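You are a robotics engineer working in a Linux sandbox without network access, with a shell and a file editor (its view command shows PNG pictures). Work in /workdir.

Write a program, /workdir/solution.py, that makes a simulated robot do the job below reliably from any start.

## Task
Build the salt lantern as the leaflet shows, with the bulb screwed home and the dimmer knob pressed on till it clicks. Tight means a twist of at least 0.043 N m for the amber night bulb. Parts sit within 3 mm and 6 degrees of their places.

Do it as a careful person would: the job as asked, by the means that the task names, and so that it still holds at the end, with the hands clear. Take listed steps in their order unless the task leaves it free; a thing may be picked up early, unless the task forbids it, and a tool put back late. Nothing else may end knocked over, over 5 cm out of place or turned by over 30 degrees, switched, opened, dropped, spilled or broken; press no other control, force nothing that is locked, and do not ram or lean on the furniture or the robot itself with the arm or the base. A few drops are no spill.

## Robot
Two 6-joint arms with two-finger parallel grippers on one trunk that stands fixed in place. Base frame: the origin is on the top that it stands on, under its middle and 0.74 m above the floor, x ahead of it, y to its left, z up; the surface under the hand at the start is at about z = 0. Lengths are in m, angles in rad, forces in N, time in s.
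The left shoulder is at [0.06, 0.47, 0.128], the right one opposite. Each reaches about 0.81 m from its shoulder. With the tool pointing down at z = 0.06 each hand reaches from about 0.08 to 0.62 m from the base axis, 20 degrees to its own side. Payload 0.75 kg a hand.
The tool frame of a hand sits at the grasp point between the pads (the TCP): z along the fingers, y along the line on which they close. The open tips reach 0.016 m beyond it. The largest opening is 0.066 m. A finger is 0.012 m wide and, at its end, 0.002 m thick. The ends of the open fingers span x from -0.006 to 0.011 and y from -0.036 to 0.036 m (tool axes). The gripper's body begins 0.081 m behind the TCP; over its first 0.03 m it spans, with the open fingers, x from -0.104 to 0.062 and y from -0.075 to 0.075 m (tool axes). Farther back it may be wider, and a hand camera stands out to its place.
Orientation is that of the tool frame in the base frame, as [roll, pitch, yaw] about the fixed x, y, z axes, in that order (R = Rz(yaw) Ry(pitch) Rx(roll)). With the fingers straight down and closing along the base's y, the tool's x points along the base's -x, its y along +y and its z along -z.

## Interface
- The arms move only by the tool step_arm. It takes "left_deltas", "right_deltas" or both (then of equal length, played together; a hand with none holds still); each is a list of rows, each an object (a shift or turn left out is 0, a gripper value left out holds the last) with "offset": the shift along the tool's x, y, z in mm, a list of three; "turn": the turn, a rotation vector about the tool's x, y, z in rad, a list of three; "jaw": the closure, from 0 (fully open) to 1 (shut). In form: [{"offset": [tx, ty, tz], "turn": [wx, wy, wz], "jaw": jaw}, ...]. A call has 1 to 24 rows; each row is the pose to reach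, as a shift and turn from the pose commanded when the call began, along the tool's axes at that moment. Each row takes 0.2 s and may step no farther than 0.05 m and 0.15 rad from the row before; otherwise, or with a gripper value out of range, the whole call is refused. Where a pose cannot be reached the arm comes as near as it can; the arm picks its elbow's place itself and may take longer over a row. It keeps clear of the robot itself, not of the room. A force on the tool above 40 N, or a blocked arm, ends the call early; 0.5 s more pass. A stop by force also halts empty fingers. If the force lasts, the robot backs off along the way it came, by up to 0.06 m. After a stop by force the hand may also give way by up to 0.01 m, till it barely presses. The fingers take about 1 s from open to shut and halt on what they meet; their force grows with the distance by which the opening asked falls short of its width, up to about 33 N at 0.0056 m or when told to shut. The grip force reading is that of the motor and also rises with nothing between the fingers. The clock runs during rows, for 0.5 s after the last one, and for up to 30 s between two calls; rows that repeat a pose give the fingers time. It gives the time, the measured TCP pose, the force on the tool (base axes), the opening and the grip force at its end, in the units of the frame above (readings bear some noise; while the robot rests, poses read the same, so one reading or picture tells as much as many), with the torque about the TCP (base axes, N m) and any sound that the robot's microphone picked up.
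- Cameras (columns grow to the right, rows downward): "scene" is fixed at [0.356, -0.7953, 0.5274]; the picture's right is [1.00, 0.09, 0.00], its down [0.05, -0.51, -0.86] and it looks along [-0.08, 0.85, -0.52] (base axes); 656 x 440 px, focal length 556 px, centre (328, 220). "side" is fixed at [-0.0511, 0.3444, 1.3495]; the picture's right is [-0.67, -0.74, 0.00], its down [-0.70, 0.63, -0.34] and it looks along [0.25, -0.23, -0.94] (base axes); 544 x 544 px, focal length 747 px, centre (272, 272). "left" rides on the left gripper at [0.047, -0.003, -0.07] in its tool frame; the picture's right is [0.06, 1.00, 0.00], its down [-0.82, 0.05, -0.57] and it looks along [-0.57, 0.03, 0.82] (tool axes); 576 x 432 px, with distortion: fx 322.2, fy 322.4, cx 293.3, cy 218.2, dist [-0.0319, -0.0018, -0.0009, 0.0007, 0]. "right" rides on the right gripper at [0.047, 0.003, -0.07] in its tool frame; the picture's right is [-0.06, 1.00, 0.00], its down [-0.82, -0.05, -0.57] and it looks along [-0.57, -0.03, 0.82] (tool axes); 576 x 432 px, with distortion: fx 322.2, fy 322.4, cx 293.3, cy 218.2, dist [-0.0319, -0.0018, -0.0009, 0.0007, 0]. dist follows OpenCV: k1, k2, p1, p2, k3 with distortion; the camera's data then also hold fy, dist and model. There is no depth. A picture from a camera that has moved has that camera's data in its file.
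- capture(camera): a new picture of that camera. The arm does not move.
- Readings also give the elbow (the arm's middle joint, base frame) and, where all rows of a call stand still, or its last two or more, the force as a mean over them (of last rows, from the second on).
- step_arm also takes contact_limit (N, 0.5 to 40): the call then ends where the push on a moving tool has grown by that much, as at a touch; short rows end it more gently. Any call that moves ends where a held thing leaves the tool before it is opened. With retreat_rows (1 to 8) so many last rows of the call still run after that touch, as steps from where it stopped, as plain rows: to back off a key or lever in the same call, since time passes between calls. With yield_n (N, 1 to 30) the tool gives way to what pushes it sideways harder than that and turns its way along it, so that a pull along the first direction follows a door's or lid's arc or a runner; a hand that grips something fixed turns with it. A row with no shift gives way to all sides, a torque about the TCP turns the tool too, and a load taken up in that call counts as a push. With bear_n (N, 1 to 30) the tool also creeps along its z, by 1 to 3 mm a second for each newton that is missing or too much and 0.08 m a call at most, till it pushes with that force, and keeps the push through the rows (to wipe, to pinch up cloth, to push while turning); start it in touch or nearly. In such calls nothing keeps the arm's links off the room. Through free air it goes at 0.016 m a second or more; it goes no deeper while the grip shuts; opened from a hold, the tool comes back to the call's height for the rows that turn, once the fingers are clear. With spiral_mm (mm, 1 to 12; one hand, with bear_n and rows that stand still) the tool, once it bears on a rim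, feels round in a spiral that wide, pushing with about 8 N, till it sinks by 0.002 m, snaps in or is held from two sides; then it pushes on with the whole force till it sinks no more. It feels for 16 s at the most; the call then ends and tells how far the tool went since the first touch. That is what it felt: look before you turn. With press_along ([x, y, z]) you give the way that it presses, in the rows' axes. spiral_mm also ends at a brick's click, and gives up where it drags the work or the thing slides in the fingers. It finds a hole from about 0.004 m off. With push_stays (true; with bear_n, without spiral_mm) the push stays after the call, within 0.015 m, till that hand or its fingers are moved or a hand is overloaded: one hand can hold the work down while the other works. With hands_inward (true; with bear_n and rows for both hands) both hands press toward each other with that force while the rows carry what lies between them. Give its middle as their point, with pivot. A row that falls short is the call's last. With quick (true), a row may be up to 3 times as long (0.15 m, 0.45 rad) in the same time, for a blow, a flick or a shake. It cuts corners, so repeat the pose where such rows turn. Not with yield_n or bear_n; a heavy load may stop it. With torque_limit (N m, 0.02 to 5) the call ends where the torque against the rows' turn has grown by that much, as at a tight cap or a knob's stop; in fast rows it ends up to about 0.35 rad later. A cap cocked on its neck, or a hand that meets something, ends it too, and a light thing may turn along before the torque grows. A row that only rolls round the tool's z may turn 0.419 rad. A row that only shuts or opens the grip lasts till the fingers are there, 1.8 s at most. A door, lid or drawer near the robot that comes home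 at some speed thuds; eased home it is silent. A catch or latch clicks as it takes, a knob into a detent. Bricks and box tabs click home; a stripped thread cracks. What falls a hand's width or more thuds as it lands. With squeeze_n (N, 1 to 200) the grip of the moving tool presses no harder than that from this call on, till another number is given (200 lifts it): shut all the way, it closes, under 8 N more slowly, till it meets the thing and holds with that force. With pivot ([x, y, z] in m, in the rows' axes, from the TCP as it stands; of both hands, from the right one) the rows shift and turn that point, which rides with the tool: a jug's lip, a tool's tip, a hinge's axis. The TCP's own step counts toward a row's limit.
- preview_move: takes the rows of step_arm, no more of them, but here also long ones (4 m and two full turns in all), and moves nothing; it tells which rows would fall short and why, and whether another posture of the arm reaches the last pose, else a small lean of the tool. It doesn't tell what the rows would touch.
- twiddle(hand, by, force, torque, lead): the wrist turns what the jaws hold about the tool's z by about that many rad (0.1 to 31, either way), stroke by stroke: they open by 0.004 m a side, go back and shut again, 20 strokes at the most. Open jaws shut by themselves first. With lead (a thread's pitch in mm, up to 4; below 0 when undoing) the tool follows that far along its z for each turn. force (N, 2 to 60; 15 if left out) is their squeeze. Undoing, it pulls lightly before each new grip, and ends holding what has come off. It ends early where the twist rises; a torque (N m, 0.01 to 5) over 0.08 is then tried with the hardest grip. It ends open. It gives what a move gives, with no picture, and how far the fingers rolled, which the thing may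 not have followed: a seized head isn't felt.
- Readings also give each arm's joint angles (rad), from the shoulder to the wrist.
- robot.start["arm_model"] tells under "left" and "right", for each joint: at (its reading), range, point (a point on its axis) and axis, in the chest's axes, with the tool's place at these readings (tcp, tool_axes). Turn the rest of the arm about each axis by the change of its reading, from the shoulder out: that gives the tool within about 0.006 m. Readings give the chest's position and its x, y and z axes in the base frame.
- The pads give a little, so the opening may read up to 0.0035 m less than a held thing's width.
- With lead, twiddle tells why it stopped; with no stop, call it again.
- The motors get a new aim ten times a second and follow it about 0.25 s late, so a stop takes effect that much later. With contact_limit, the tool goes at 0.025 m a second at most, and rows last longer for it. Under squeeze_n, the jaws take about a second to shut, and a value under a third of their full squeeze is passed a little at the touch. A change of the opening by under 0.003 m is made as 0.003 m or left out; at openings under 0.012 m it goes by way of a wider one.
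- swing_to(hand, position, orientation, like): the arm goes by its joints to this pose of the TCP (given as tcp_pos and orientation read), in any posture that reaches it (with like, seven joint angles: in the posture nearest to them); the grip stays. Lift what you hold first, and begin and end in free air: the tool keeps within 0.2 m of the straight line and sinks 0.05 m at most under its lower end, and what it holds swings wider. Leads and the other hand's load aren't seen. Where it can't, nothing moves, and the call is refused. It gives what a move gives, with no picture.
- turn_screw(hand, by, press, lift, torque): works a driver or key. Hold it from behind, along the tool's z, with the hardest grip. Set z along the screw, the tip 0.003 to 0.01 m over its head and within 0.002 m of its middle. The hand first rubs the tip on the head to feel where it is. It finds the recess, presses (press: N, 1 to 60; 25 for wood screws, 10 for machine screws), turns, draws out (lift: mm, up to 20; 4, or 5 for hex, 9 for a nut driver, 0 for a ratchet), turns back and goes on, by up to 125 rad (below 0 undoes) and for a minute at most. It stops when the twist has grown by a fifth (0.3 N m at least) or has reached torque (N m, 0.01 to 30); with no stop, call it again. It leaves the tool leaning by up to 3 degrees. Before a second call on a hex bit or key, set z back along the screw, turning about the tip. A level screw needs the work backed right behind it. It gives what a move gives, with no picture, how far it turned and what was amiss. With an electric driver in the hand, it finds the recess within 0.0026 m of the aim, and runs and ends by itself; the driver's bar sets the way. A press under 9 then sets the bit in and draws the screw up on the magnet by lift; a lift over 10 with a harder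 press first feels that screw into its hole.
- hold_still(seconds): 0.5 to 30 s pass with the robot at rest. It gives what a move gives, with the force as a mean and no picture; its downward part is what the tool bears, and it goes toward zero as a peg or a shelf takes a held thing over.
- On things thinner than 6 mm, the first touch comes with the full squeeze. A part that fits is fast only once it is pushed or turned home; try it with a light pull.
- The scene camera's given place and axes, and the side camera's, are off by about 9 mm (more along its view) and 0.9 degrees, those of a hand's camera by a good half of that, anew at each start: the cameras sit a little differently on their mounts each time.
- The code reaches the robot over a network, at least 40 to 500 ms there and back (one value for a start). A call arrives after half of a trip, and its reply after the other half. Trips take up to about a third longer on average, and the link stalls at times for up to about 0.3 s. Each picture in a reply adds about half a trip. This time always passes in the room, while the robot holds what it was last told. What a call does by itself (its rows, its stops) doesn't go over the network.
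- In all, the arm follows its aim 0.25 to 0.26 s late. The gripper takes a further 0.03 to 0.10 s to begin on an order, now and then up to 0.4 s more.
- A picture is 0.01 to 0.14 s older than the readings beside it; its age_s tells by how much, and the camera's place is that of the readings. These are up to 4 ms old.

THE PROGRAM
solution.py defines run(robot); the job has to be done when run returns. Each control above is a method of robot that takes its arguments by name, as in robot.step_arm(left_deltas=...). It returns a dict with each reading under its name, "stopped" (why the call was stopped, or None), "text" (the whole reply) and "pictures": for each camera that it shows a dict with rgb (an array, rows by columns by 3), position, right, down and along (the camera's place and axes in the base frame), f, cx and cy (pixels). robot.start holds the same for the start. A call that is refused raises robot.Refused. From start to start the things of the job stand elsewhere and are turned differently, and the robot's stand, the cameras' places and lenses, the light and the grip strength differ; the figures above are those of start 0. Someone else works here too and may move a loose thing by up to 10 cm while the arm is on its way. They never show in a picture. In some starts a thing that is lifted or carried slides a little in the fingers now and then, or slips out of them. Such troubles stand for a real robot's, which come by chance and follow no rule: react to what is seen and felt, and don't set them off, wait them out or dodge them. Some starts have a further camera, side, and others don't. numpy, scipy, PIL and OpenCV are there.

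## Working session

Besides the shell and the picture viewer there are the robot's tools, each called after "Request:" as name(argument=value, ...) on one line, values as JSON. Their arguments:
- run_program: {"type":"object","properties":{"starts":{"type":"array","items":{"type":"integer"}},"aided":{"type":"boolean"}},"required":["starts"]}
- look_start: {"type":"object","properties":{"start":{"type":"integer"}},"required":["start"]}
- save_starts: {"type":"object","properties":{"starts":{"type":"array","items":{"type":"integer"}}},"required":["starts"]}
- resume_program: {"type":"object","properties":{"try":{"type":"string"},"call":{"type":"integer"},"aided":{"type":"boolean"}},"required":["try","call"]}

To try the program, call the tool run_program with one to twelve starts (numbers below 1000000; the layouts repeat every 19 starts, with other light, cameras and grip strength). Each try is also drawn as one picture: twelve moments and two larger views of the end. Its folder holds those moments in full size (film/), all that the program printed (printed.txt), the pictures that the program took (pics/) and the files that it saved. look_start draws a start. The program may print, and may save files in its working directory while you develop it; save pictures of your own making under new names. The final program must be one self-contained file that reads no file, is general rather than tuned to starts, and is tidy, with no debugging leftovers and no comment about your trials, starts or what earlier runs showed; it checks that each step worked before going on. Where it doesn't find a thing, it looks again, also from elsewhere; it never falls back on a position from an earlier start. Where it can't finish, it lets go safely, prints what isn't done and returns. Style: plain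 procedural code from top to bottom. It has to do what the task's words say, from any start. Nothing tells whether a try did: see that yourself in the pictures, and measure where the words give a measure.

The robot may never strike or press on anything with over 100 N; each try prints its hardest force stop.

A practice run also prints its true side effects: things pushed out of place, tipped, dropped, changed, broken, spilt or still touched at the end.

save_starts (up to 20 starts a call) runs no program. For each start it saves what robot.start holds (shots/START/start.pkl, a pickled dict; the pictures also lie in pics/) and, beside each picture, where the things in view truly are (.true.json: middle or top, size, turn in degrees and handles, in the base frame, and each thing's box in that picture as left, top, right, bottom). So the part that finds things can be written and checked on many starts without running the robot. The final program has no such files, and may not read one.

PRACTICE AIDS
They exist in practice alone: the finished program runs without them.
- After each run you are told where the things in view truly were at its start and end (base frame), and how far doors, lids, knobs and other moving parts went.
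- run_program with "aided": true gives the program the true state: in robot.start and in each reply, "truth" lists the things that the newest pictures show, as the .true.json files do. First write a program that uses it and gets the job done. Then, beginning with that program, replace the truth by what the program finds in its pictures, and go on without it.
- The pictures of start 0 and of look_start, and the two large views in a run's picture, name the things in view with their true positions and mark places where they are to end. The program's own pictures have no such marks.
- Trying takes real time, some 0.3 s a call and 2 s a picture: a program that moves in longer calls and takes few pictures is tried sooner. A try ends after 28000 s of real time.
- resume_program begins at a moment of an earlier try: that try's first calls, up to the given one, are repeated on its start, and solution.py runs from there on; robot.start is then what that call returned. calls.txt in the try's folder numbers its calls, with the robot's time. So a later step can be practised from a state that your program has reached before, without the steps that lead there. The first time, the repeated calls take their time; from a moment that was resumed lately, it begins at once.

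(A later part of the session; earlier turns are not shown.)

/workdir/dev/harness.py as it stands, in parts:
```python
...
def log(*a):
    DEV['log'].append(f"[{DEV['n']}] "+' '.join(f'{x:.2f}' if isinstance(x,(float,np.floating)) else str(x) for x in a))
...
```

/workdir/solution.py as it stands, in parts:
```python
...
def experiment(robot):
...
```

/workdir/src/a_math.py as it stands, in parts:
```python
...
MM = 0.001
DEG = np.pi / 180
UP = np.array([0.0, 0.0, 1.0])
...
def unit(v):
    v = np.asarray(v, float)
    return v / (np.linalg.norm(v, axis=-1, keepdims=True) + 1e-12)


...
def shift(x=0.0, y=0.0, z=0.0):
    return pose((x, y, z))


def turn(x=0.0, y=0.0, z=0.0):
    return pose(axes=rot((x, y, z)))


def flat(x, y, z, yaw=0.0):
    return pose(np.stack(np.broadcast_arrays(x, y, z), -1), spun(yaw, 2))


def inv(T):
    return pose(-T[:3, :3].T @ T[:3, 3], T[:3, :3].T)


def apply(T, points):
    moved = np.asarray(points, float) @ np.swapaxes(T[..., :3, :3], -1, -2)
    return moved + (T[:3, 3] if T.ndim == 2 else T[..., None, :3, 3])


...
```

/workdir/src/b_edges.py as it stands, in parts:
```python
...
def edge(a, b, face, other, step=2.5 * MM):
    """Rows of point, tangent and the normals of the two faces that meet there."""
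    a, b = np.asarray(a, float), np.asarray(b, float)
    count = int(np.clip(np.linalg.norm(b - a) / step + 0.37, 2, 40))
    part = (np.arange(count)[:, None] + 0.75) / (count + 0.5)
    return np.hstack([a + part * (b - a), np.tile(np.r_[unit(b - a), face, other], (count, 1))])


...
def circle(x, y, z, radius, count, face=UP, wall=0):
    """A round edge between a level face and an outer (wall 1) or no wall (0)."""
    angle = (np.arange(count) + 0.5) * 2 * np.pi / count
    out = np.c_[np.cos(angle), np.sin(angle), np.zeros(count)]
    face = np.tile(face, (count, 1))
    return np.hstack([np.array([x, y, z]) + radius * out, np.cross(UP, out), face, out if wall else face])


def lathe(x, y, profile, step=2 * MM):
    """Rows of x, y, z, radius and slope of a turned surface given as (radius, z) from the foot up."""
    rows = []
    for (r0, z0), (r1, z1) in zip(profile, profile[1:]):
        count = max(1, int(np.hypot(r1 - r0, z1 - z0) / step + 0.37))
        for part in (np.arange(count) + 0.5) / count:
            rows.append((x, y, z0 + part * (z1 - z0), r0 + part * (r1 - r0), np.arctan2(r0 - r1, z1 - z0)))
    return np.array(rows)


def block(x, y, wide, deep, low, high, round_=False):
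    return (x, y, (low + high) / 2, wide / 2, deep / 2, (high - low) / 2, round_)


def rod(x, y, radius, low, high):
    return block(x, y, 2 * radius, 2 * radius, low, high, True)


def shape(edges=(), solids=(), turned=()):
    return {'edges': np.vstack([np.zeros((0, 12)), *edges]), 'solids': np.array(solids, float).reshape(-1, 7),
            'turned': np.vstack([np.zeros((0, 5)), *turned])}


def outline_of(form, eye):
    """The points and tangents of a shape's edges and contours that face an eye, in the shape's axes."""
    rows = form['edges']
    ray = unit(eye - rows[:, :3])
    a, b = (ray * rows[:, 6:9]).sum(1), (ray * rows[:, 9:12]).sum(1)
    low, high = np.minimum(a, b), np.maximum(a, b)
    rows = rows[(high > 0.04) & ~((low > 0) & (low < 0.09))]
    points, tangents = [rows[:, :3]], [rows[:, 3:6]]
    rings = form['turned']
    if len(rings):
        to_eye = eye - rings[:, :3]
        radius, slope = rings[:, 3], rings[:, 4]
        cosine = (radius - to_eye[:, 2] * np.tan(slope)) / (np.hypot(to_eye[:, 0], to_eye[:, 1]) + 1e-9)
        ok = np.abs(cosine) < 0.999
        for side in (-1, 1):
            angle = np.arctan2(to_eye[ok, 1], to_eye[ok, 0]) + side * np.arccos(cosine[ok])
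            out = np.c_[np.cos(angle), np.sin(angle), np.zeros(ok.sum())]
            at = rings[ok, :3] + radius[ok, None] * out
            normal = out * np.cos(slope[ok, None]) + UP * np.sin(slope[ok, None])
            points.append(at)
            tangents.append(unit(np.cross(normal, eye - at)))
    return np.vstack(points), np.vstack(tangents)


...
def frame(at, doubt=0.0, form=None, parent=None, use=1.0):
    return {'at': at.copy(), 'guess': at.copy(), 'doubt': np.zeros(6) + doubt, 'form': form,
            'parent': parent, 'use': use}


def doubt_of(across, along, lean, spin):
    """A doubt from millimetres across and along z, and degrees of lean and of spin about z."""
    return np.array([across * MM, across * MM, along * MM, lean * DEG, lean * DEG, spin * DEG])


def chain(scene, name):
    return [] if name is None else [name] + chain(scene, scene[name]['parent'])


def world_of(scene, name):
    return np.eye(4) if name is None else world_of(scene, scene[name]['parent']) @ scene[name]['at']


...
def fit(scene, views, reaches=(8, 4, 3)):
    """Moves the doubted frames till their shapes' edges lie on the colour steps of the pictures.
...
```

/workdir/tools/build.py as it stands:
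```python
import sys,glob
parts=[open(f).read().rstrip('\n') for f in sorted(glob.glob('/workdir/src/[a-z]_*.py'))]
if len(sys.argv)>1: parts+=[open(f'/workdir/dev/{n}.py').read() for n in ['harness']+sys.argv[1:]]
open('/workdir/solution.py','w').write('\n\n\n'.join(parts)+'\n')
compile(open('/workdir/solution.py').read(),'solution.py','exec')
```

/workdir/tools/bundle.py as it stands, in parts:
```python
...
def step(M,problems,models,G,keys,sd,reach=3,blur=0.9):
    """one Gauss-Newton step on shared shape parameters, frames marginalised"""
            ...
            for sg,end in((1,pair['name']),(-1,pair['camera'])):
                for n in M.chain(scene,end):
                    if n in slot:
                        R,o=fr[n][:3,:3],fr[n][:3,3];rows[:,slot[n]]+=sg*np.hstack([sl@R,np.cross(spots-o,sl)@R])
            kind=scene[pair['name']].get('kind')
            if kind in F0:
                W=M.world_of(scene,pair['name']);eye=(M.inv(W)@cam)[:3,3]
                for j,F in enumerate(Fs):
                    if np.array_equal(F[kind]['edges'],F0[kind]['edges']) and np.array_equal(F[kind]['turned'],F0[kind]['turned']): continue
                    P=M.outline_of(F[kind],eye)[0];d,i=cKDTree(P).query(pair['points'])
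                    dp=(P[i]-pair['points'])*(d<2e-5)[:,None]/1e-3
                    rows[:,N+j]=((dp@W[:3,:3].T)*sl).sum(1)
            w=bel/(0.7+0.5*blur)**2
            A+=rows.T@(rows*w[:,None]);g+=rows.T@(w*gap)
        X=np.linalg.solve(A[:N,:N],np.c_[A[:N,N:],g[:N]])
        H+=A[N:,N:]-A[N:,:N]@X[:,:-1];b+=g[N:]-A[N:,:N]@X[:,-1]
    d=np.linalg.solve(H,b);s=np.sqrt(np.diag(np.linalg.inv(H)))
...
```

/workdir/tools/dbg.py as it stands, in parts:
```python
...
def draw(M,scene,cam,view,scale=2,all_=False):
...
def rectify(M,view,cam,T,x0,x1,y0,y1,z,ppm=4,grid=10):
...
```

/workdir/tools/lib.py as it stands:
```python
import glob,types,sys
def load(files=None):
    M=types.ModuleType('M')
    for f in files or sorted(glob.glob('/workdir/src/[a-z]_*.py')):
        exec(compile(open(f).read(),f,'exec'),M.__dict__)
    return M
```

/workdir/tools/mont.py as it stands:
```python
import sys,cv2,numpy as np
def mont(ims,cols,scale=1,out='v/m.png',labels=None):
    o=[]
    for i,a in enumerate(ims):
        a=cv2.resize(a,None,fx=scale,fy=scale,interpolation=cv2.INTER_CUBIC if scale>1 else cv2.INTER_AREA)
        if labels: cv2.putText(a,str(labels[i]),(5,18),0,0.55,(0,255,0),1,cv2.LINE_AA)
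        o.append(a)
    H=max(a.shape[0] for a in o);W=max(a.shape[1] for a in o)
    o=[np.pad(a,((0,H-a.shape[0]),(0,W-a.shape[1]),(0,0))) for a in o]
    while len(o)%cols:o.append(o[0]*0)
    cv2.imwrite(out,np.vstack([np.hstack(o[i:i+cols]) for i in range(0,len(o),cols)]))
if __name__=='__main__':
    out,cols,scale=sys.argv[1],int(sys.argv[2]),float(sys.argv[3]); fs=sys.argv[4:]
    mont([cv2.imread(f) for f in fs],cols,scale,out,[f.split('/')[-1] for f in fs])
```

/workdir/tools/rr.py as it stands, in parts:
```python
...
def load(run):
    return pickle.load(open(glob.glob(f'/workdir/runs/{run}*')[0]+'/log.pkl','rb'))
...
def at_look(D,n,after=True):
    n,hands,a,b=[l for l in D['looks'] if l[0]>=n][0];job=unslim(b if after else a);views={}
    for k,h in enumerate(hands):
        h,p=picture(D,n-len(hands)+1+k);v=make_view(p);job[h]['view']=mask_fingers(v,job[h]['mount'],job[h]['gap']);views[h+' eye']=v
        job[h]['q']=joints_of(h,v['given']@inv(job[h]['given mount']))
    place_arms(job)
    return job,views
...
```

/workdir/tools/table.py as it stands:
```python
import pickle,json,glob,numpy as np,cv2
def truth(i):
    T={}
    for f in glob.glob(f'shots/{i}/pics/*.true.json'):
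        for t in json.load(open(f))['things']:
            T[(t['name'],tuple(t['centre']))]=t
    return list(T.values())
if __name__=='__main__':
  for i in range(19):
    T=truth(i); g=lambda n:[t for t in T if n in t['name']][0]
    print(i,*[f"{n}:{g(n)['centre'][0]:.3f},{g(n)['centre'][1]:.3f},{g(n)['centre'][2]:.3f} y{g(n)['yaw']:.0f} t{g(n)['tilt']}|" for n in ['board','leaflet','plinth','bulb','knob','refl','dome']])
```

Request:
run_program(starts=[1,4], aided=true)

```text
start 1: the program ran to its end; ended at 107 s after 49 calls; force stops 0; side effects: none; picture: runs/008_start1/film.png
truly, at the start (base frame, m): lantern plinth middle [0.304, 0.042, 0.034], turned 12.0 degrees; brass reflector middle [0.218, -0.157, 0.012], turned -29.0 degrees; grooved post middle [0.371, -0.1, 0.069], turned -90.0 degrees; grooved post middle [0.371, -0.17, 0.069], turned -90.0 degrees; grooved post middle [0.441, -0.1, 0.069], turned -90.0 degrees; grooved post middle [0.441, -0.17, 0.069], turned -90.0 degrees; salt tile middle [0.281, 0.225, 0.056], turned -90.0 degrees; salt tile middle [0.331, 0.225, 0.056], turned -90.0 degrees; salt tile middle [0.381, 0.225, 0.056], turned -90.0 degrees; salt tile middle [0.431, 0.225, 0.056], turned -90.0 degrees; lantern roof middle [0.336, 0.385, 0.026], turned -90.0 degrees; salt dome middle [0.237, -0.296, 0.027], turned -46.0 degrees; amber night bulb middle [0.434, -0.283, 0.019], turned 44.0 degrees; brass dimmer knob middle [0.488, -0.254, 0.014], turned -160.0 degrees; project board middle [0.356, 0.05, 0.011], turned -90.0 degrees; lantern leaflet middle [0.618, 0.028, 0.133], turned -90.0 degrees
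truly, at the end (base frame, m): lantern plinth middle [0.304, 0.042, 0.034], turned 12.0 degrees; brass reflector middle [0.218, -0.157, 0.012], turned -29.0 degrees; grooved post middle [0.371, -0.1, 0.069], turned -90.0 degrees; grooved post middle [0.371, -0.17, 0.069], turned -90.0 degrees; grooved post middle [0.441, -0.1, 0.069], turned -90.0 degrees; grooved post middle [0.441, -0.17, 0.069], turned -90.0 degrees; salt tile middle [0.281, 0.225, 0.056], turned -90.0 degrees; salt tile middle [0.331, 0.225, 0.056], turned -90.0 degrees; salt tile middle [0.381, 0.225, 0.056], turned -90.0 degrees; salt tile middle [0.431, 0.225, 0.056], turned -90.0 degrees; lantern roof middle [0.336, 0.385, 0.026], turned -90.0 degrees; salt dome middle [0.237, -0.296, 0.027], turned -46.0 degrees; amber night bulb middle [0.434, -0.283, 0.019], turned 44.0 degrees; brass dimmer knob middle [0.488, -0.254, 0.014], turned -160.0 degrees; project board middle [0.356, 0.05, 0.011], turned -90.0 degrees; lantern leaflet middle [0.618, 0.028, 0.133], turned -90.0 degrees

start 4: the program ran to its end; ended at 100 s after 49 calls; force stops 0; side effects: none; picture: runs/008_start4/film.png
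truly, at the start (base frame, m): lantern plinth middle [0.261, 0.007, 0.034], turned -174.0 degrees; brass reflector middle [0.082, -0.208, 0.006], turned 4.0 degrees; grooved post middle [0.321, -0.15, 0.069], turned -90.0 degrees; grooved post middle [0.321, -0.22, 0.069], turned -90.0 degrees; grooved post middle [0.391, -0.15, 0.069], turned -90.0 degrees; grooved post middle [0.391, -0.22, 0.069], turned -90.0 degrees; salt tile middle [0.231, 0.175, 0.056], turned -90.0 degrees; salt tile middle [0.281, 0.175, 0.056], turned -90.0 degrees; salt tile middle [0.331, 0.175, 0.056], turned -90.0 degrees; salt tile middle [0.381, 0.175, 0.056], turned -90.0 degrees; lantern roof middle [0.286, 0.335, 0.026], turned -90.0 degrees; salt dome middle [0.184, -0.365, 0.027], turned 120.0 degrees; amber night bulb middle [0.119, -0.193, 0.013], turned 11.0 degrees; brass dimmer knob middle [0.413, -0.284, 0.014], turned -40.0 degrees; project board middle [0.306, 0.0, 0.011], turned -90.0 degrees; lantern leaflet middle [0.567, 0.03, 0.133], turned -89.0 degrees
truly, at the end (base frame, m): lantern plinth middle [0.261, 0.007, 0.034], turned -174.0 degrees; brass reflector middle [0.082, -0.208, 0.006], turned 4.0 degrees; grooved post middle [0.321, -0.15, 0.069], turned -90.0 degrees; grooved post middle [0.321, -0.22, 0.069], turned -90.0 degrees; grooved post middle [0.391, -0.15, 0.069], turned -90.0 degrees; grooved post middle [0.391, -0.22, 0.069], turned -90.0 degrees; salt tile middle [0.231, 0.175, 0.056], turned -90.0 degrees; salt tile middle [0.281, 0.175, 0.056], turned -90.0 degrees; salt tile middle [0.331, 0.175, 0.056], turned -90.0 degrees; salt tile middle [0.381, 0.175, 0.056], turned -90.0 degrees; lantern roof middle [0.286, 0.335, 0.026], turned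 -90.0 degrees; salt dome middle [0.184, -0.365, 0.027], turned 120.0 degrees; amber night bulb middle [0.119, -0.193, 0.013], turned 11.0 degrees; brass dimmer knob middle [0.413, -0.284, 0.014], turned -40.0 degrees; project board middle [0.306, 0.0, 0.011], turned -90.0 degrees; lantern leaflet middle [0.567, 0.03, 0.133], turned -89.0 degrees
```

```bash
cd /workdir && cat runs/008_start1/log.txt | cut -c1-220; grep -v "fix\|look" runs/008_start4/log.txt | cut -c1-200
```

```text
[1] lag right [-0.3  4.1  1.1 -0.6 -2.2 -0.4]
[5] mount True [ 0.1 -1.6  0.7  0.3 -0.1 -0.3]
[6] lag left [-0.3  3.6  1.2 -0.4 -0.6 -0.3]
[10] mount True [ 0.3 -0.2  6.  -0.1  0.1  0.5]
[11] park True
[11] fix right True [-3.25, -14.72, -2.56, -3.45, 0.36, 2.27]
[11] board True
[12] go True
[13] fix right True [-4.7, -1.85, -2.56, -2.41, -0.28, -0.83]
[13] look ('right',) True board:0.96/236
[13] plinth True
[14] go True
[15] fix right True [-0.18, -1.46, 0.35, 0.35, 0.13, -0.11]
[15] look ('right',) True board:0.94/202 plinth:1.00/17
[16] go knob (80, 70) True lag [-3.2  4.4  0.9 -0.4  3.8 -1.7]
[17] fix right True [-1.14, -0.22, 0.92, 0.18, -0.09, 0.03]
[17] look ('right',) True board:0.99/83
[18] go knob (35, 40, 45) True lag [ 2.5  5.5 -0.8 -8.6 -3.2 -0. ]
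[19] fix right True [0.66, -0.35, -0.29, 0.0, -0.02, -0.01]
[19] look ('right',) True board:0.96/168 post0:0.73/103 post1:0.79/76 post2:0.74/35
[21] go knob (20, 25, 30) True lag [ 2.5  2.4 -5.  -9.6  7.1  9.9]
[22] fix right True [-0.75, 0.95, 0.2, 0.26, 0.07, 0.06]
[22] look ('right',) True board:0.96/126 leaflet:0.53/133 plinth:0.86/59
[24] go reflector (80, 70) True lag [ 0.  -4.4 20.4  0.1  3.6  2.9]
[25] fix right True [0.1, -0.82, 0.02, -0.14, 0.06, -0.06]
[25] look ('right',) True board:1.00/48
[26] go reflector (35, 40, 45) True lag [ 2.7 22.2 -3.2 -9.3  5.   4.4]
[27] fix right True [0.36, -0.23, -0.88, 0.04, 0.02, -0.14]
[27] look ('right',) True board:0.91/149 leaflet:0.62/13 plinth:0.88/398
[28] go reflector (20, 25, 30) True lag [ 5.9  3.9  9.9 -9.6 -4.7  7. ]
[29] fix right True [-0.18, -1.0, 0.03, -0.42, -0.12, 0.15]
[29] look ('right',) True board:0.96/49 plinth:0.86/14
[30] go dome (80, 70) True lag [ 1.6 -1.   1.8  2.7  4.5  3. ]
[31] look ('right',) False board:1.00/13
[32] go dome (35, 40, 45) True lag [ 1.2  3.5  1.  -2.8 -7.7 -3. ]
[33] fix right True [-0.55, -0.71, 0.07, -0.01, -0.07, -0.14]
[33] look ('right',) True board:0.94/69 plinth:0.88/94
[34] go dome (20, 25, 30) True lag [ 0.2  0.1 16.  -6.  -5.2 -0.6]
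[35] fix right True [-0.71, -0.93, 0.38, -0.13, -0.11, -0.0]
[35] look ('right',) True board:0.91/68 post3:0.77/26
[36] go bulb (80, 70) True lag [-2.  22.9 12.5  0.4  2.9  7.9]
[37] fix right True [0.38, -0.23, -0.01, -0.01, -0.1, 0.03]
[37] look ('right',) True board:1.00/92
[38] go bulb (35, 40, 45) True lag [ 2.2 -1.1  1.5 -7.9 -6.   0.4]
[39] fix right True [-0.24, 0.11, -0.86, 0.03, 0.17, -0.03]
[39] look ('right',) True board:0.94/200 plinth:0.87/239
[40] go bulb (20, 25, 30) True lag [ 0.2 21.5  0.3 -5.7  2.3 -5.9]
[41] fix right True [-1.01, -0.28, 0.86, -0.15, 0.03, 0.09]
[41] look ('right',) True board:0.86/142 tile0:0.77/13 roof:0.79/19 leaflet:0.74/87 plinth:0.64/97
[44] go True
[45] fix left True [-6.29, 1.04, 3.35, -4.9, -2.12, 0.44]
[45] look ('left',) True board:0.99/135 plinth:0.97/273
[46] go True
[47] fix left True [0.99, 1.74, 0.47, 0.3, -0.16, 0.06]
[47] look ('left',) True board:0.95/193 post0:0.72/121 post1:0.79/228 post2:0.77/227 post3:0.78/178 plinth:0.93/228
[48] go True
[49] fix left True [-0.69, -1.09, 0.21, -0.02, 0.01, -0.08]
[49] look ('left',) True board:0.91/155 post0:0.71/119 post3:0.76/226 leaflet:0.62/94 plinth:0.94/266
[49] board [362.7  53.6   0.3] [356.  50.   0.   0.   0.   0.]
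[49] END cpu 10.51
[1] lag right [-0.7  3.6 -0.3  3.3  0.4 -0.5]
[5] mount True [ 2.8  3.2 -4.  -0.2 -0.1 -0. ]
[6] lag left [-0.2  4.6 -0.1 -0.7  2.5 -0.2]
[10] mount True [ 3.4 -2.7  1.2  0.4  0.2 -0.2]
[11] park True
[11] board True
[12] go True
[13] plinth True
[14] go True
[17] go knob (80, 70) True lag [-1.1  8.1 10.7 -5.1  4.8 -4.1]
[19] go knob (35, 40, 45) True lag [ 0.2  6.2 -1.6 -4.6 -2.   3.5]
[21] go knob (20, 25, 30) True lag [ 2.2  2.7  2.9 -6.5 -7.6  0.7]
[24] go reflector (80, 70) True lag [-5.8  2.7 13.3  2.   4.3 -2.6]
[26] go reflector (35, 40, 45) True lag [-1.5 -1.   2.6 -2.3 -7.9  3. ]
[28] go reflector (20, 25, 30) True lag [-0.4  4.3 11.2 -3.9 -3.   5.5]
[30] go dome (80, 70) True lag [-0.7 16.6 -1.4  1.1  3.  -1.5]
[32] go dome (35, 40, 45) True lag [ 3.7  3.5 14.1  3.1 -2.3 -0.1]
[34] go dome (20, 25, 30) True lag [ 4.9 23.1  1.3 -2.9 -3.   4. ]
[36] go bulb (80, 70) True lag [-2.2 16.7 -2.9 -1.1 11.3  2. ]
[38] go bulb (35, 40, 45) True lag [ 3.9  1.8 12.6 -6.7 -3.4  1.7]
[40] go bulb (20, 25, 30) True lag [ 5.9  0.6 -3.5 -8.2 -2.1  6.4]
[44] go True
[46] go True
[48] go True
[49] board [307.4   1.6   0.3] [306.   0.   0.   0.   0.   0.]
[49] END cpu 8.69
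```

```bash
cd /workdir
python3 tools/rr.py 008_start1 17 19 22 25 27 29 31 33 35 37 39 41 -c 3 -s 2.4 -x 190 50 400 210 -n
```

```text
(no output)
```

View /workdir/v/a.png

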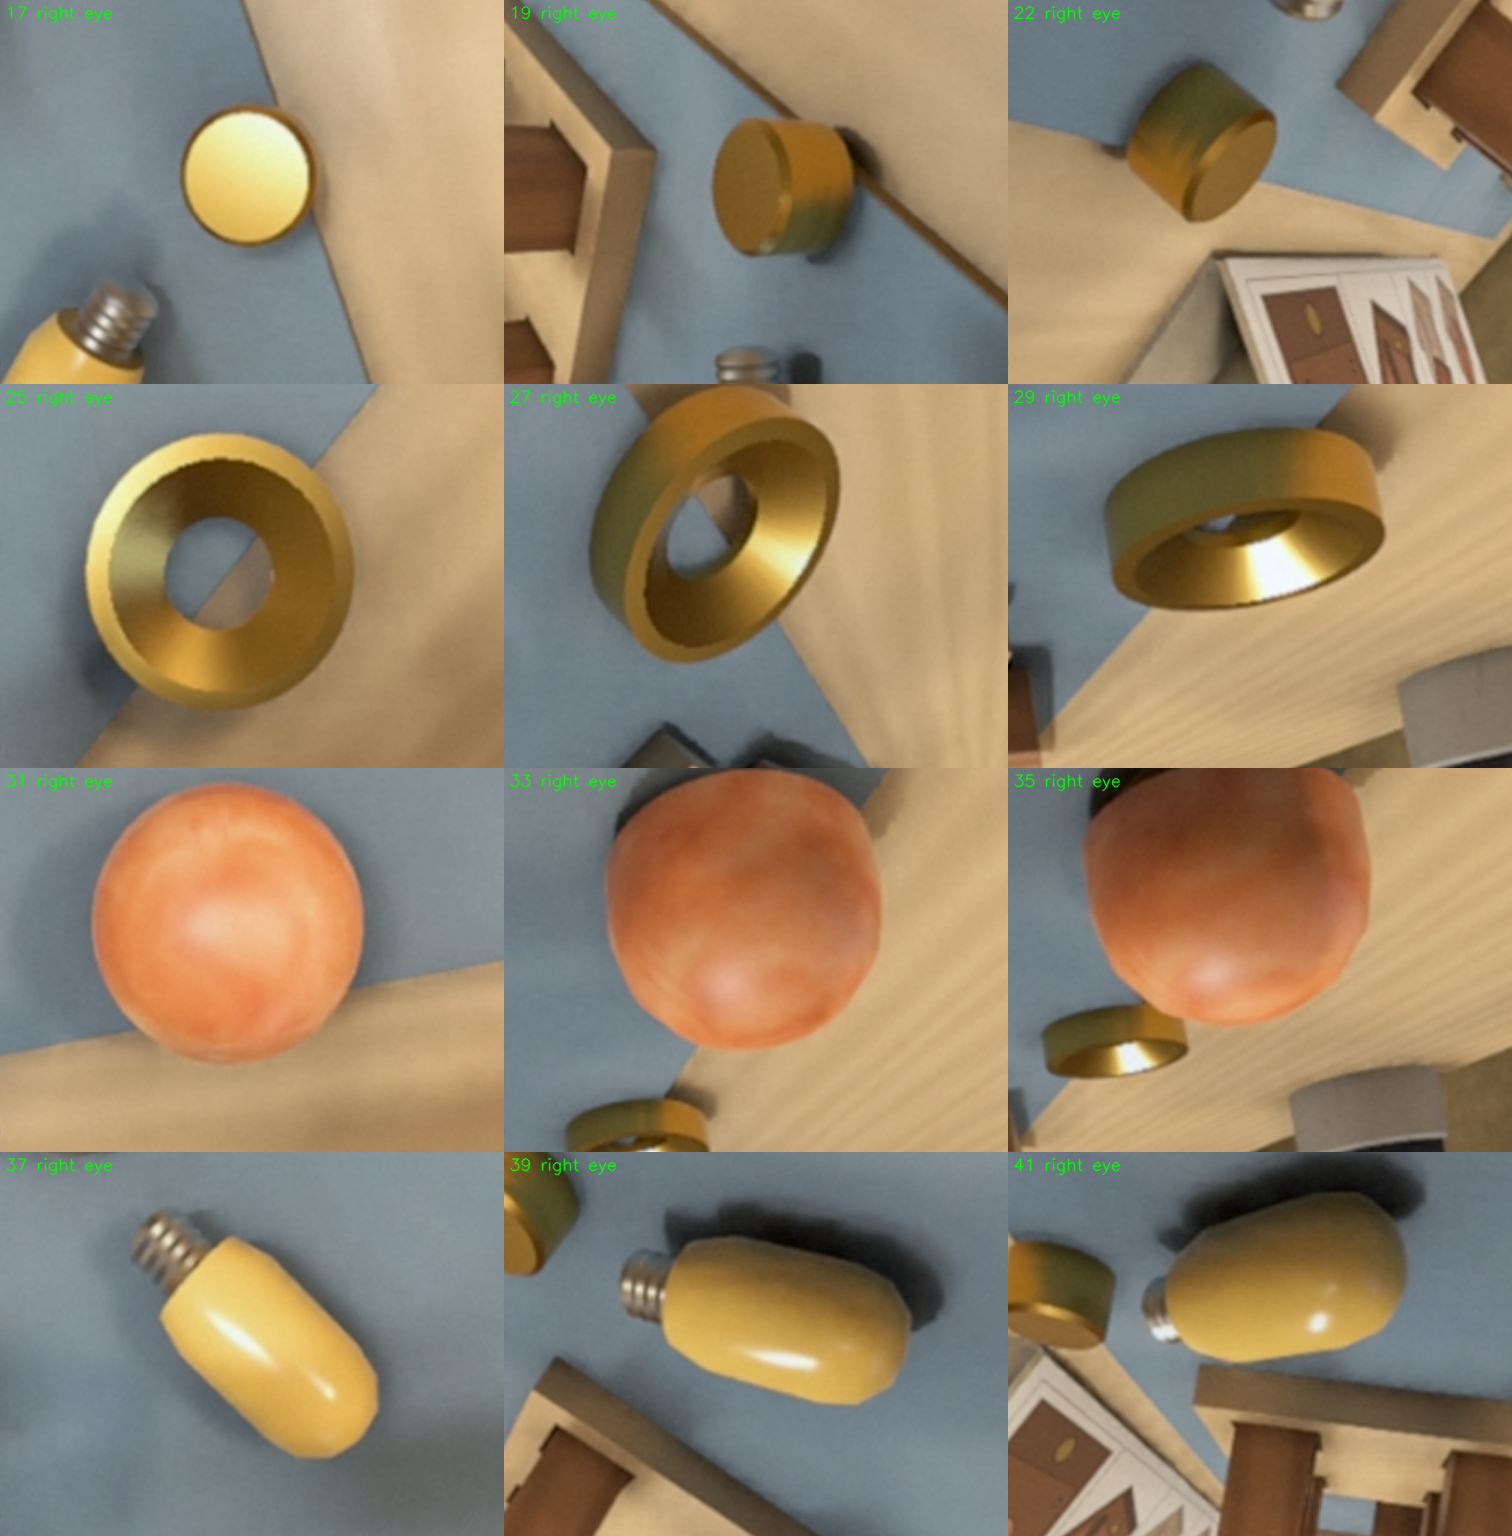

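```bash
cd /workdir && cat > /tmp/m.py <<'E'
import sys;sys.path.insert(0,'tools')
from rr import *
D=load('008_start1');ims=[]
B=flat(.356,.05,0,0)
job,v=at_look(D,37);W=job['scene']['board']['at']@inv(B)
ims.append(dbg.rectify(M,v['right eye'],world_of(job['scene'],'right eye'),W@flat(.434,-.283,.019,44*DEG),-36,36,-20,20,0,9,5))
job,v=at_look(D,35);W=job['scene']['board']['at']@inv(B);cam=world_of(job['scene'],'right eye');c=apply(W,(.237,-.296,.006));d=cam[:3,3]-c
ims.append(dbg.rectify(M,v['right eye'],cam,flat(*c,np.arctan2(d[1],d[0])+np.pi/2)@turn(x=np.pi/2),-36,36,-15,50,0,7,5))
job,v=at_look(D,25);W=job['scene']['board']['at']@inv(B)
ims.append(dbg.rectify(M,v['right eye'],world_of(job['scene'],'right eye'),W@flat(.218,-.157,.018,0),-30,30,-30,30,0,7,5))
D=load('008_start4');job,v=at_look(D,35);cam=world_of(job['scene'],'right eye');c=world_of(job['scene'],'dome')[:3,3];d=cam[:3,3]-c
ims.append(dbg.rectify(M,v['right eye'],cam,flat(*c,np.arctan2(d[1],d[0])+np.pi/2)@turn(x=np.pi/2),-36,36,-15,50,0,7,5))
mont(ims,2,1,'v/a.png')
E
python3 /tmp/m.py
```

```text
(no output)
```

View /workdir/v/a.png

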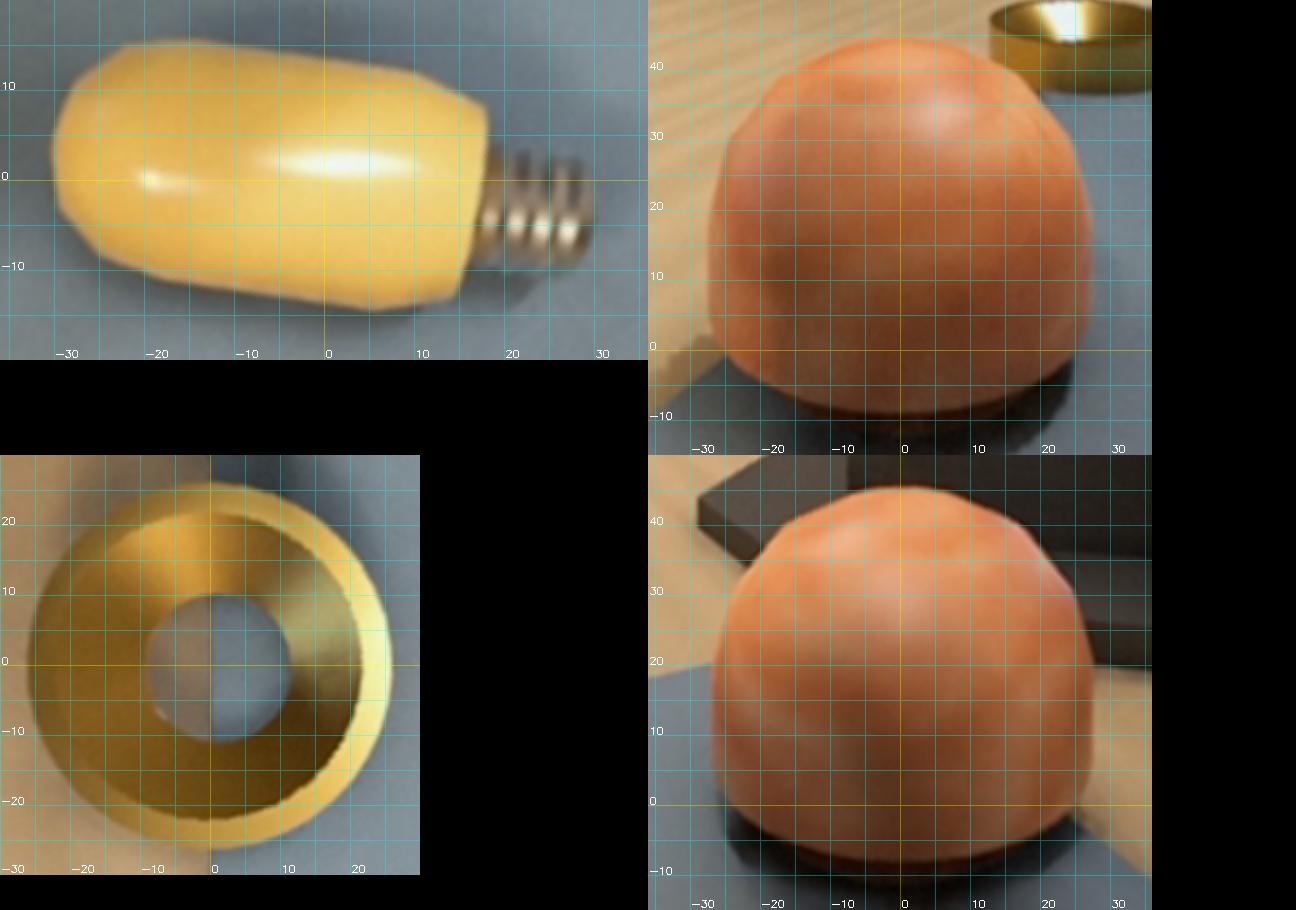

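```bash
cd /workdir && cat > /tmp/m.py <<'E'
import sys;sys.path.insert(0,'tools')
from rr import *
import bundle
from table import truth
G=dict(kr=13,kt=11.8,kh=16,kc=14.7,ro=26,ri=22,rh=11.2,rz=3,rH=12,bc=6.6,bz=14,b0=10.3,b1=13,b1z=22,b2z=48,b3=11.5,b4=8.5,b5=4.5,dz=4,d0=27,d1=27,d2=24.6,d3=17,d4=7,dz1=16,ds=21)
def models(G):
    g=type('g',(),{k:v*MM for k,v in G.items()})
    return dict(knob=shape([circle(0,0,g.kh,g.kt,30),circle(0,0,g.kc,g.kr,30,wall=1),circle(0,0,0,g.kr,30,-UP,1)],[rod(0,0,g.kr,0,g.kc)],[lathe(0,0,[(g.kr,0),(g.kr,g.kc)])]),
     reflector=shape([circle(0,0,g.rH,g.ro,44,wall=1),circle(0,0,0,g.ro,44,-UP,1),circle(0,0,g.rH,g.ri,36),circle(0,0,g.rz,g.rh,22,unit((0,0,1)))],[],[lathe(0,0,[(g.ro,0),(g.ro,g.rH)])]),
     bulb=shape([circle(0,0,g.bz,g.b0,24,-UP,1),circle(0,0,.06,g.b5,10,wall=1),circle(0,0,0,g.bc,14,-UP,1)],[rod(0,0,.010,.015,.056),rod(0,0,.0125,.022,.05),rod(0,0,.006,0,.015)],[lathe(0,0,[(g.bc,.001),(g.bc,g.bz)]),lathe(0,0,[(g.b0,g.bz),(g.b1,g.b1z),(g.b1,g.b2z),(g.b3,.054),(g.b4,.058),(g.b5,.06)],1.3*MM)]),
     dome=shape([circle(0,0,g.dz,g.d0,44,-UP,1),circle(0,0,0,g.ds,30,-UP,1)],[rod(0,0,.0265,.005,.017),rod(0,0,.02,.002,.032)],[lathe(0,0,[(g.d0,g.dz),(g.d1,g.dz1),(g.d2,.027),(g.d3,.0365),(g.d4,.041),(0,.042)],1.1*MM)]))
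F=models(G);probs=[]
for run,i in(('008_start1',1),('008_start4',4)):
    D=load(run);T={t['name'].split()[-1]:t for t in truth(i)};b=T['board'];B=flat(*b['centre'][:2],0,b['yaw']*DEG+np.pi/2)
    last=at_look(D,99 if 0 else D['looks'][-1][0])[0];sc={n:f for n,f in last['scene'].items() if chain(last['scene'],n)[-1]=='board'};vs={}
    for n in F:
        t=T[n];at=flat(*t['centre'][:2],t['foot_top_z'][0],0) if n!='bulb' else flat(*t['centre'],(t['yaw']-5*(i==1))*DEG)@turn(y=-np.pi/2)@shift(z=-.03)
        sc[n]=frame(inv(B)@at,doubt_of(2,.3,1,0) if n!='bulb' else doubt_of(2,2,5,0),F[n],'board');sc[n]['kind']=n
    for l in D['looks'][1:-3]:
        job,v=at_look(D,l[0]);n=f'c{l[0]}';sc[n]=frame(sc['board']['at']@inv(job['scene']['board']['at'])@world_of(job['scene'],'right eye'),doubt_of(.5,.5,.15,.15));vs[n]=v['right eye']
    probs.append((sc,vs))
keys=[k for k in G if k not in('kh','rH')]
for it in range(8):
    for sc,vs in probs: fit(sc,vs,(6,) if it<2 else (3,))
    G,sd=bundle.step(M,probs,models,G,keys,{k:1.5 for k in keys},reach=5 if it<3 else 3,blur=1.8 if it<3 else 1)
print({k:round(float(v),2) for k,v in G.items()})
for sc,vs in probs:
    fit(sc,vs,(3,));print({n:(round(sc[n]['support'],2),(sc[n]['at'][:3,3]*1e3).round(1).tolist()) for n in F})
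sc,vs=probs[0];mont([dbg.draw(M,sc,n,vs[n],1.9)[95:400,360:760] for n in list(vs)[1:]],3,1,'v/a.png')
E
python3 /tmp/m.py
```

```text
{'kr': 12.82, 'kt': 11.51, 'kh': 16.0, 'kc': 14.81, 'ro': 25.89, 'ri': 21.94, 'rh': 10.95, 'rz': 3.88, 'rH': 12.0, 'bc': 6.38, 'bz': 13.99, 'b0': 10.52, 'b1': 13.13, 'b1z': 21.9, 'b2z': 46.41, 'b3': 11.23, 'b4': 7.12, 'b5': 2.07, 'dz': 1.93, 'd0': 26.11, 'd1': 27.22, 'd2': 25.56, 'd3': 18.97, 'd4': 10.52, 'dz1': 17.4, 'ds': 18.98}
{'knob': (0.9, [132.0, -303.9, 7.0]), 'reflector': (0.82, [-138.1, -207.1, 6.5]), 'bulb': (0.84, [102.5, -316.0, 20.1]), 'dome': (0.87, [-119.6, -345.9, 6.5])}
{'knob': (0.9, [107.0, -283.7, 7.1]), 'reflector': (0.79, [-224.4, -208.3, 0.2]), 'bulb': (0.17, [-160.7, -180.6, 12.1]), 'dome': (0.97, [-121.9, -365.0, 6.4])}
```

View /workdir/v/a.png

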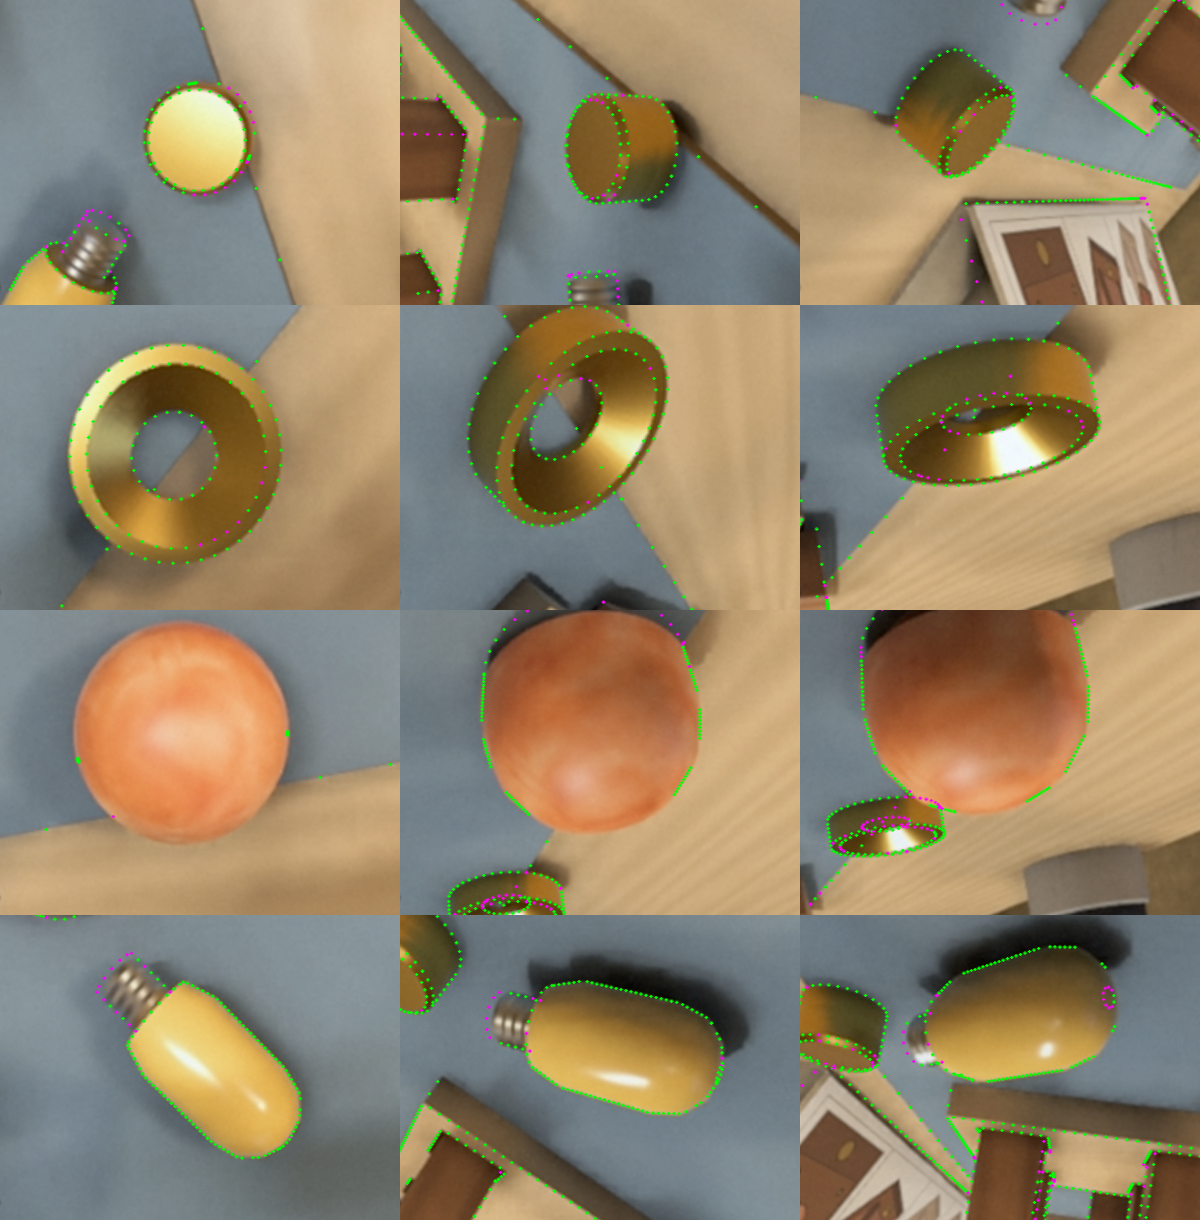

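```bash
cd /workdir && python3 - <<'E'
s=open('/workdir/src/b_edges.py').read()
a=s.index('def lathe(');b=s.index('def block(')
s=s[:a]+'''def lathe(x, y, profile, step=2 * MM):
    """A convex turned body, given as (radius, z): its corners and the spacing of the points on its contour."""
    angle = np.arange(48) * np.pi / 24
    return np.vstack([np.c_[x + r * np.cos(angle), y + r * np.sin(angle), np.full(48, z)] for r, z in profile]), step


'''+s[b:]
s=s.replace("""            'turned': np.vstack([np.zeros((0, 5)), *turned])}""","""            'turned': turned}""")
a=s.index("    rings = form['turned']");b=s.index("    return np.vstack(points), np.vstack(tangents)")
s=s[:a]+'''    for corners, step in form['turned']:
        ahead = corners.mean(0) - eye
        side = unit(np.cross(ahead, (0.31, 0.53, 0.79)))
        plane = (corners - eye) @ np.column_stack([side, unit(np.cross(ahead, side))])
        plane *= ahead @ ahead / np.maximum((corners - eye) @ ahead, 1e-6)[:, None]
        hull = cv2.convexHull(np.float32(plane / MM), returnPoints=False).ravel()
        hull = np.r_[hull, hull[0]]
        run = np.r_[0, np.cumsum(np.linalg.norm(np.diff(plane[hull], axis=0), axis=1))]
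        at = np.linspace(0, run[-1], int(np.clip(run[-1] / step, 8, 200)), endpoint=False) + step / 3
        points.append(np.column_stack([np.interp(at, run, corners[hull, k]) for k in range(3)]))
        tangents.append(unit(np.diff(corners[hull], axis=0))[np.minimum(np.searchsorted(run, at), len(run) - 1) - 1])
'''+s[b:]
open('/workdir/src/b_edges.py','w').write(s)
s=open('/workdir/tools/bundle.py').read()
s=s.replace("np.array_equal(F[kind]['turned'],F0[kind]['turned'])","all(np.array_equal(a[0],b[0]) for a,b in zip(F[kind]['turned'],F0[kind]['turned']))").replace("d<2e-5","d<5e-6")
open('/workdir/tools/bundle.py','w').write(s)
s=open('/tmp/m.py').read()
a=s.index('G=dict');b=s.index('F=models(G)')
s=s[:a]+'''G=dict(kr=13,kt=11.6,kh=16,kc=14.8,ro=26,ri=22,rh=11,rz=3.8,rH=12,bc=6.4,be=4.5,bz=14,b0=10.5,b1=13,b1z=22,b2z=47,b3=11.4,b4=7.5,b5=3,dz=4,d0=27,d1=27,d2=24.6,d3=17,d4=7,dz1=16,ds=20,lw=210,lb=186,lh=265,lf=0)
def models(G):
    g=type('g',(),{k:v*MM for k,v in G.items()})
    face=unit((-g.lh,0,g.lb));ring=[(0,-g.lw,g.lf),(0,g.lw,g.lf),(g.lb,g.lw,g.lh),(g.lb,-g.lw,g.lh)]
    return dict(knob=shape([circle(0,0,g.kh,g.kt,30)],[rod(0,0,.0125,0,.014)],[lathe(0,0,[(g.kr,0),(g.kr,g.kc),(g.kt,g.kh)])]),
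     reflector=shape([circle(0,0,g.rH,g.ri,36),circle(0,0,g.rz,g.rh,22,unit((0,0,1)))],[],[lathe(0,0,[(g.ro,0),(g.ro,g.rH)],2.5*MM)]),
     bulb=shape([],[rod(0,0,.010,.015,.054),rod(0,0,.0122,.022,.047),rod(0,0,.005,0.002,.015)],[lathe(0,0,[(g.be,0),(g.bc,.002),(g.bc,.02)],3*MM),lathe(0,0,[(g.b0,g.bz),(g.b1,g.b1z),(g.b1,g.b2z),(g.b3,.054),(g.b4,.058),(g.b5,.06)],1.7*MM)]),
     dome=shape([],[rod(0,0,.026,.005,.017),rod(0,0,.018,.002,.032)],[lathe(0,0,[(g.d0,g.dz),(g.d1,g.dz1),(g.d2,.027),(g.d3,.0365),(g.d4,.041),(0,.042)],2*MM),lathe(0,0,[(g.ds,0),(g.ds,.008)],4*MM)]),
     leaflet=shape([edge(a,b,face,face) for a,b in zip(ring,ring[1:]+ring[:1])]))
'''+s[b:]
s=s.replace("    for n in F:\n","    sc['leaflet'].update(form=F['leaflet'],kind='leaflet',doubt=doubt_of(4,0,0,1))\n    for n in list(F)[:4]:\n").replace("(t['yaw']-5*(i==1))*DEG","(t['yaw']-5*(i==1)+180*(i==4))*DEG").replace("{k:1.5 for k in keys},reach=5 if it<3 else 3,blur=1.8 if it<3 else 1","{k:1.5 if k[0]!='l' else 5 for k in keys},reach=8 if it<5 else 3,blur=3 if it<5 else 1").replace('range(8)','range(10)').replace('D[\'looks\'][1:-3]','D[\'looks\']').replace("'right eye'","list(v)[0]")
s=s.replace("sc,vs=probs[0];mont([dbg.draw(M,sc,n,vs[n],1.9)[95:400,360:760] for n in list(vs)[1:]],3,1,'v/a.png')","sc,vs=probs[0];mont([dbg.draw(M,sc,n,vs[n],1.9)[95:400,360:760] for n in ('c31','c33','c35','c37','c39','c19')]+[dbg.draw(M,sc,n,vs[n],.7) for n in ('c13','c22','c49')],3,1,'v/a.png')")
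open('/tmp/m.py','w').write(s)
E
python3 /tmp/m.py
```

```text
{'kr': 12.76, 'kt': 11.66, 'kh': 16.0, 'kc': 12.0, 'ro': 25.93, 'ri': 21.95, 'rh': 10.94, 'rz': 3.93, 'rH': 12.0, 'bc': 6.51, 'be': 2.06, 'bz': 14.26, 'b0': 10.51, 'b1': 13.11, 'b1z': 22.05, 'b2z': 46.8, 'b3': 11.21, 'b4': 7.09, 'b5': 1.25, 'dz': 2.76, 'd0': 25.96, 'd1': 27.11, 'd2': 25.29, 'd3': 18.97, 'd4': 11.13, 'dz1': 19.15, 'ds': 18.61, 'lw': 210.33, 'lb': 189.71, 'lh': 274.67, 'lf': 0.83}
{'knob': (0.9, [131.9, -304.1, 7.0]), 'reflector': (0.84, [-138.1, -207.1, 6.4]), 'bulb': (0.88, [102.7, -316.0, 20.2]), 'dome': (0.84, [-119.8, -346.3, 6.3]), 'leaflet': (0.77, [167.0, -26.1, 0.0])}
{'knob': (0.93, [106.9, -283.9, 6.9]), 'reflector': (0.81, [-224.4, -208.3, 0.2]), 'bulb': (0.17, [-213.4, -193.1, 12.1]), 'dome': (0.97, [-122.0, -365.1, 6.2]), 'leaflet': (0.67, [167.9, 31.1, 0.0])}
```

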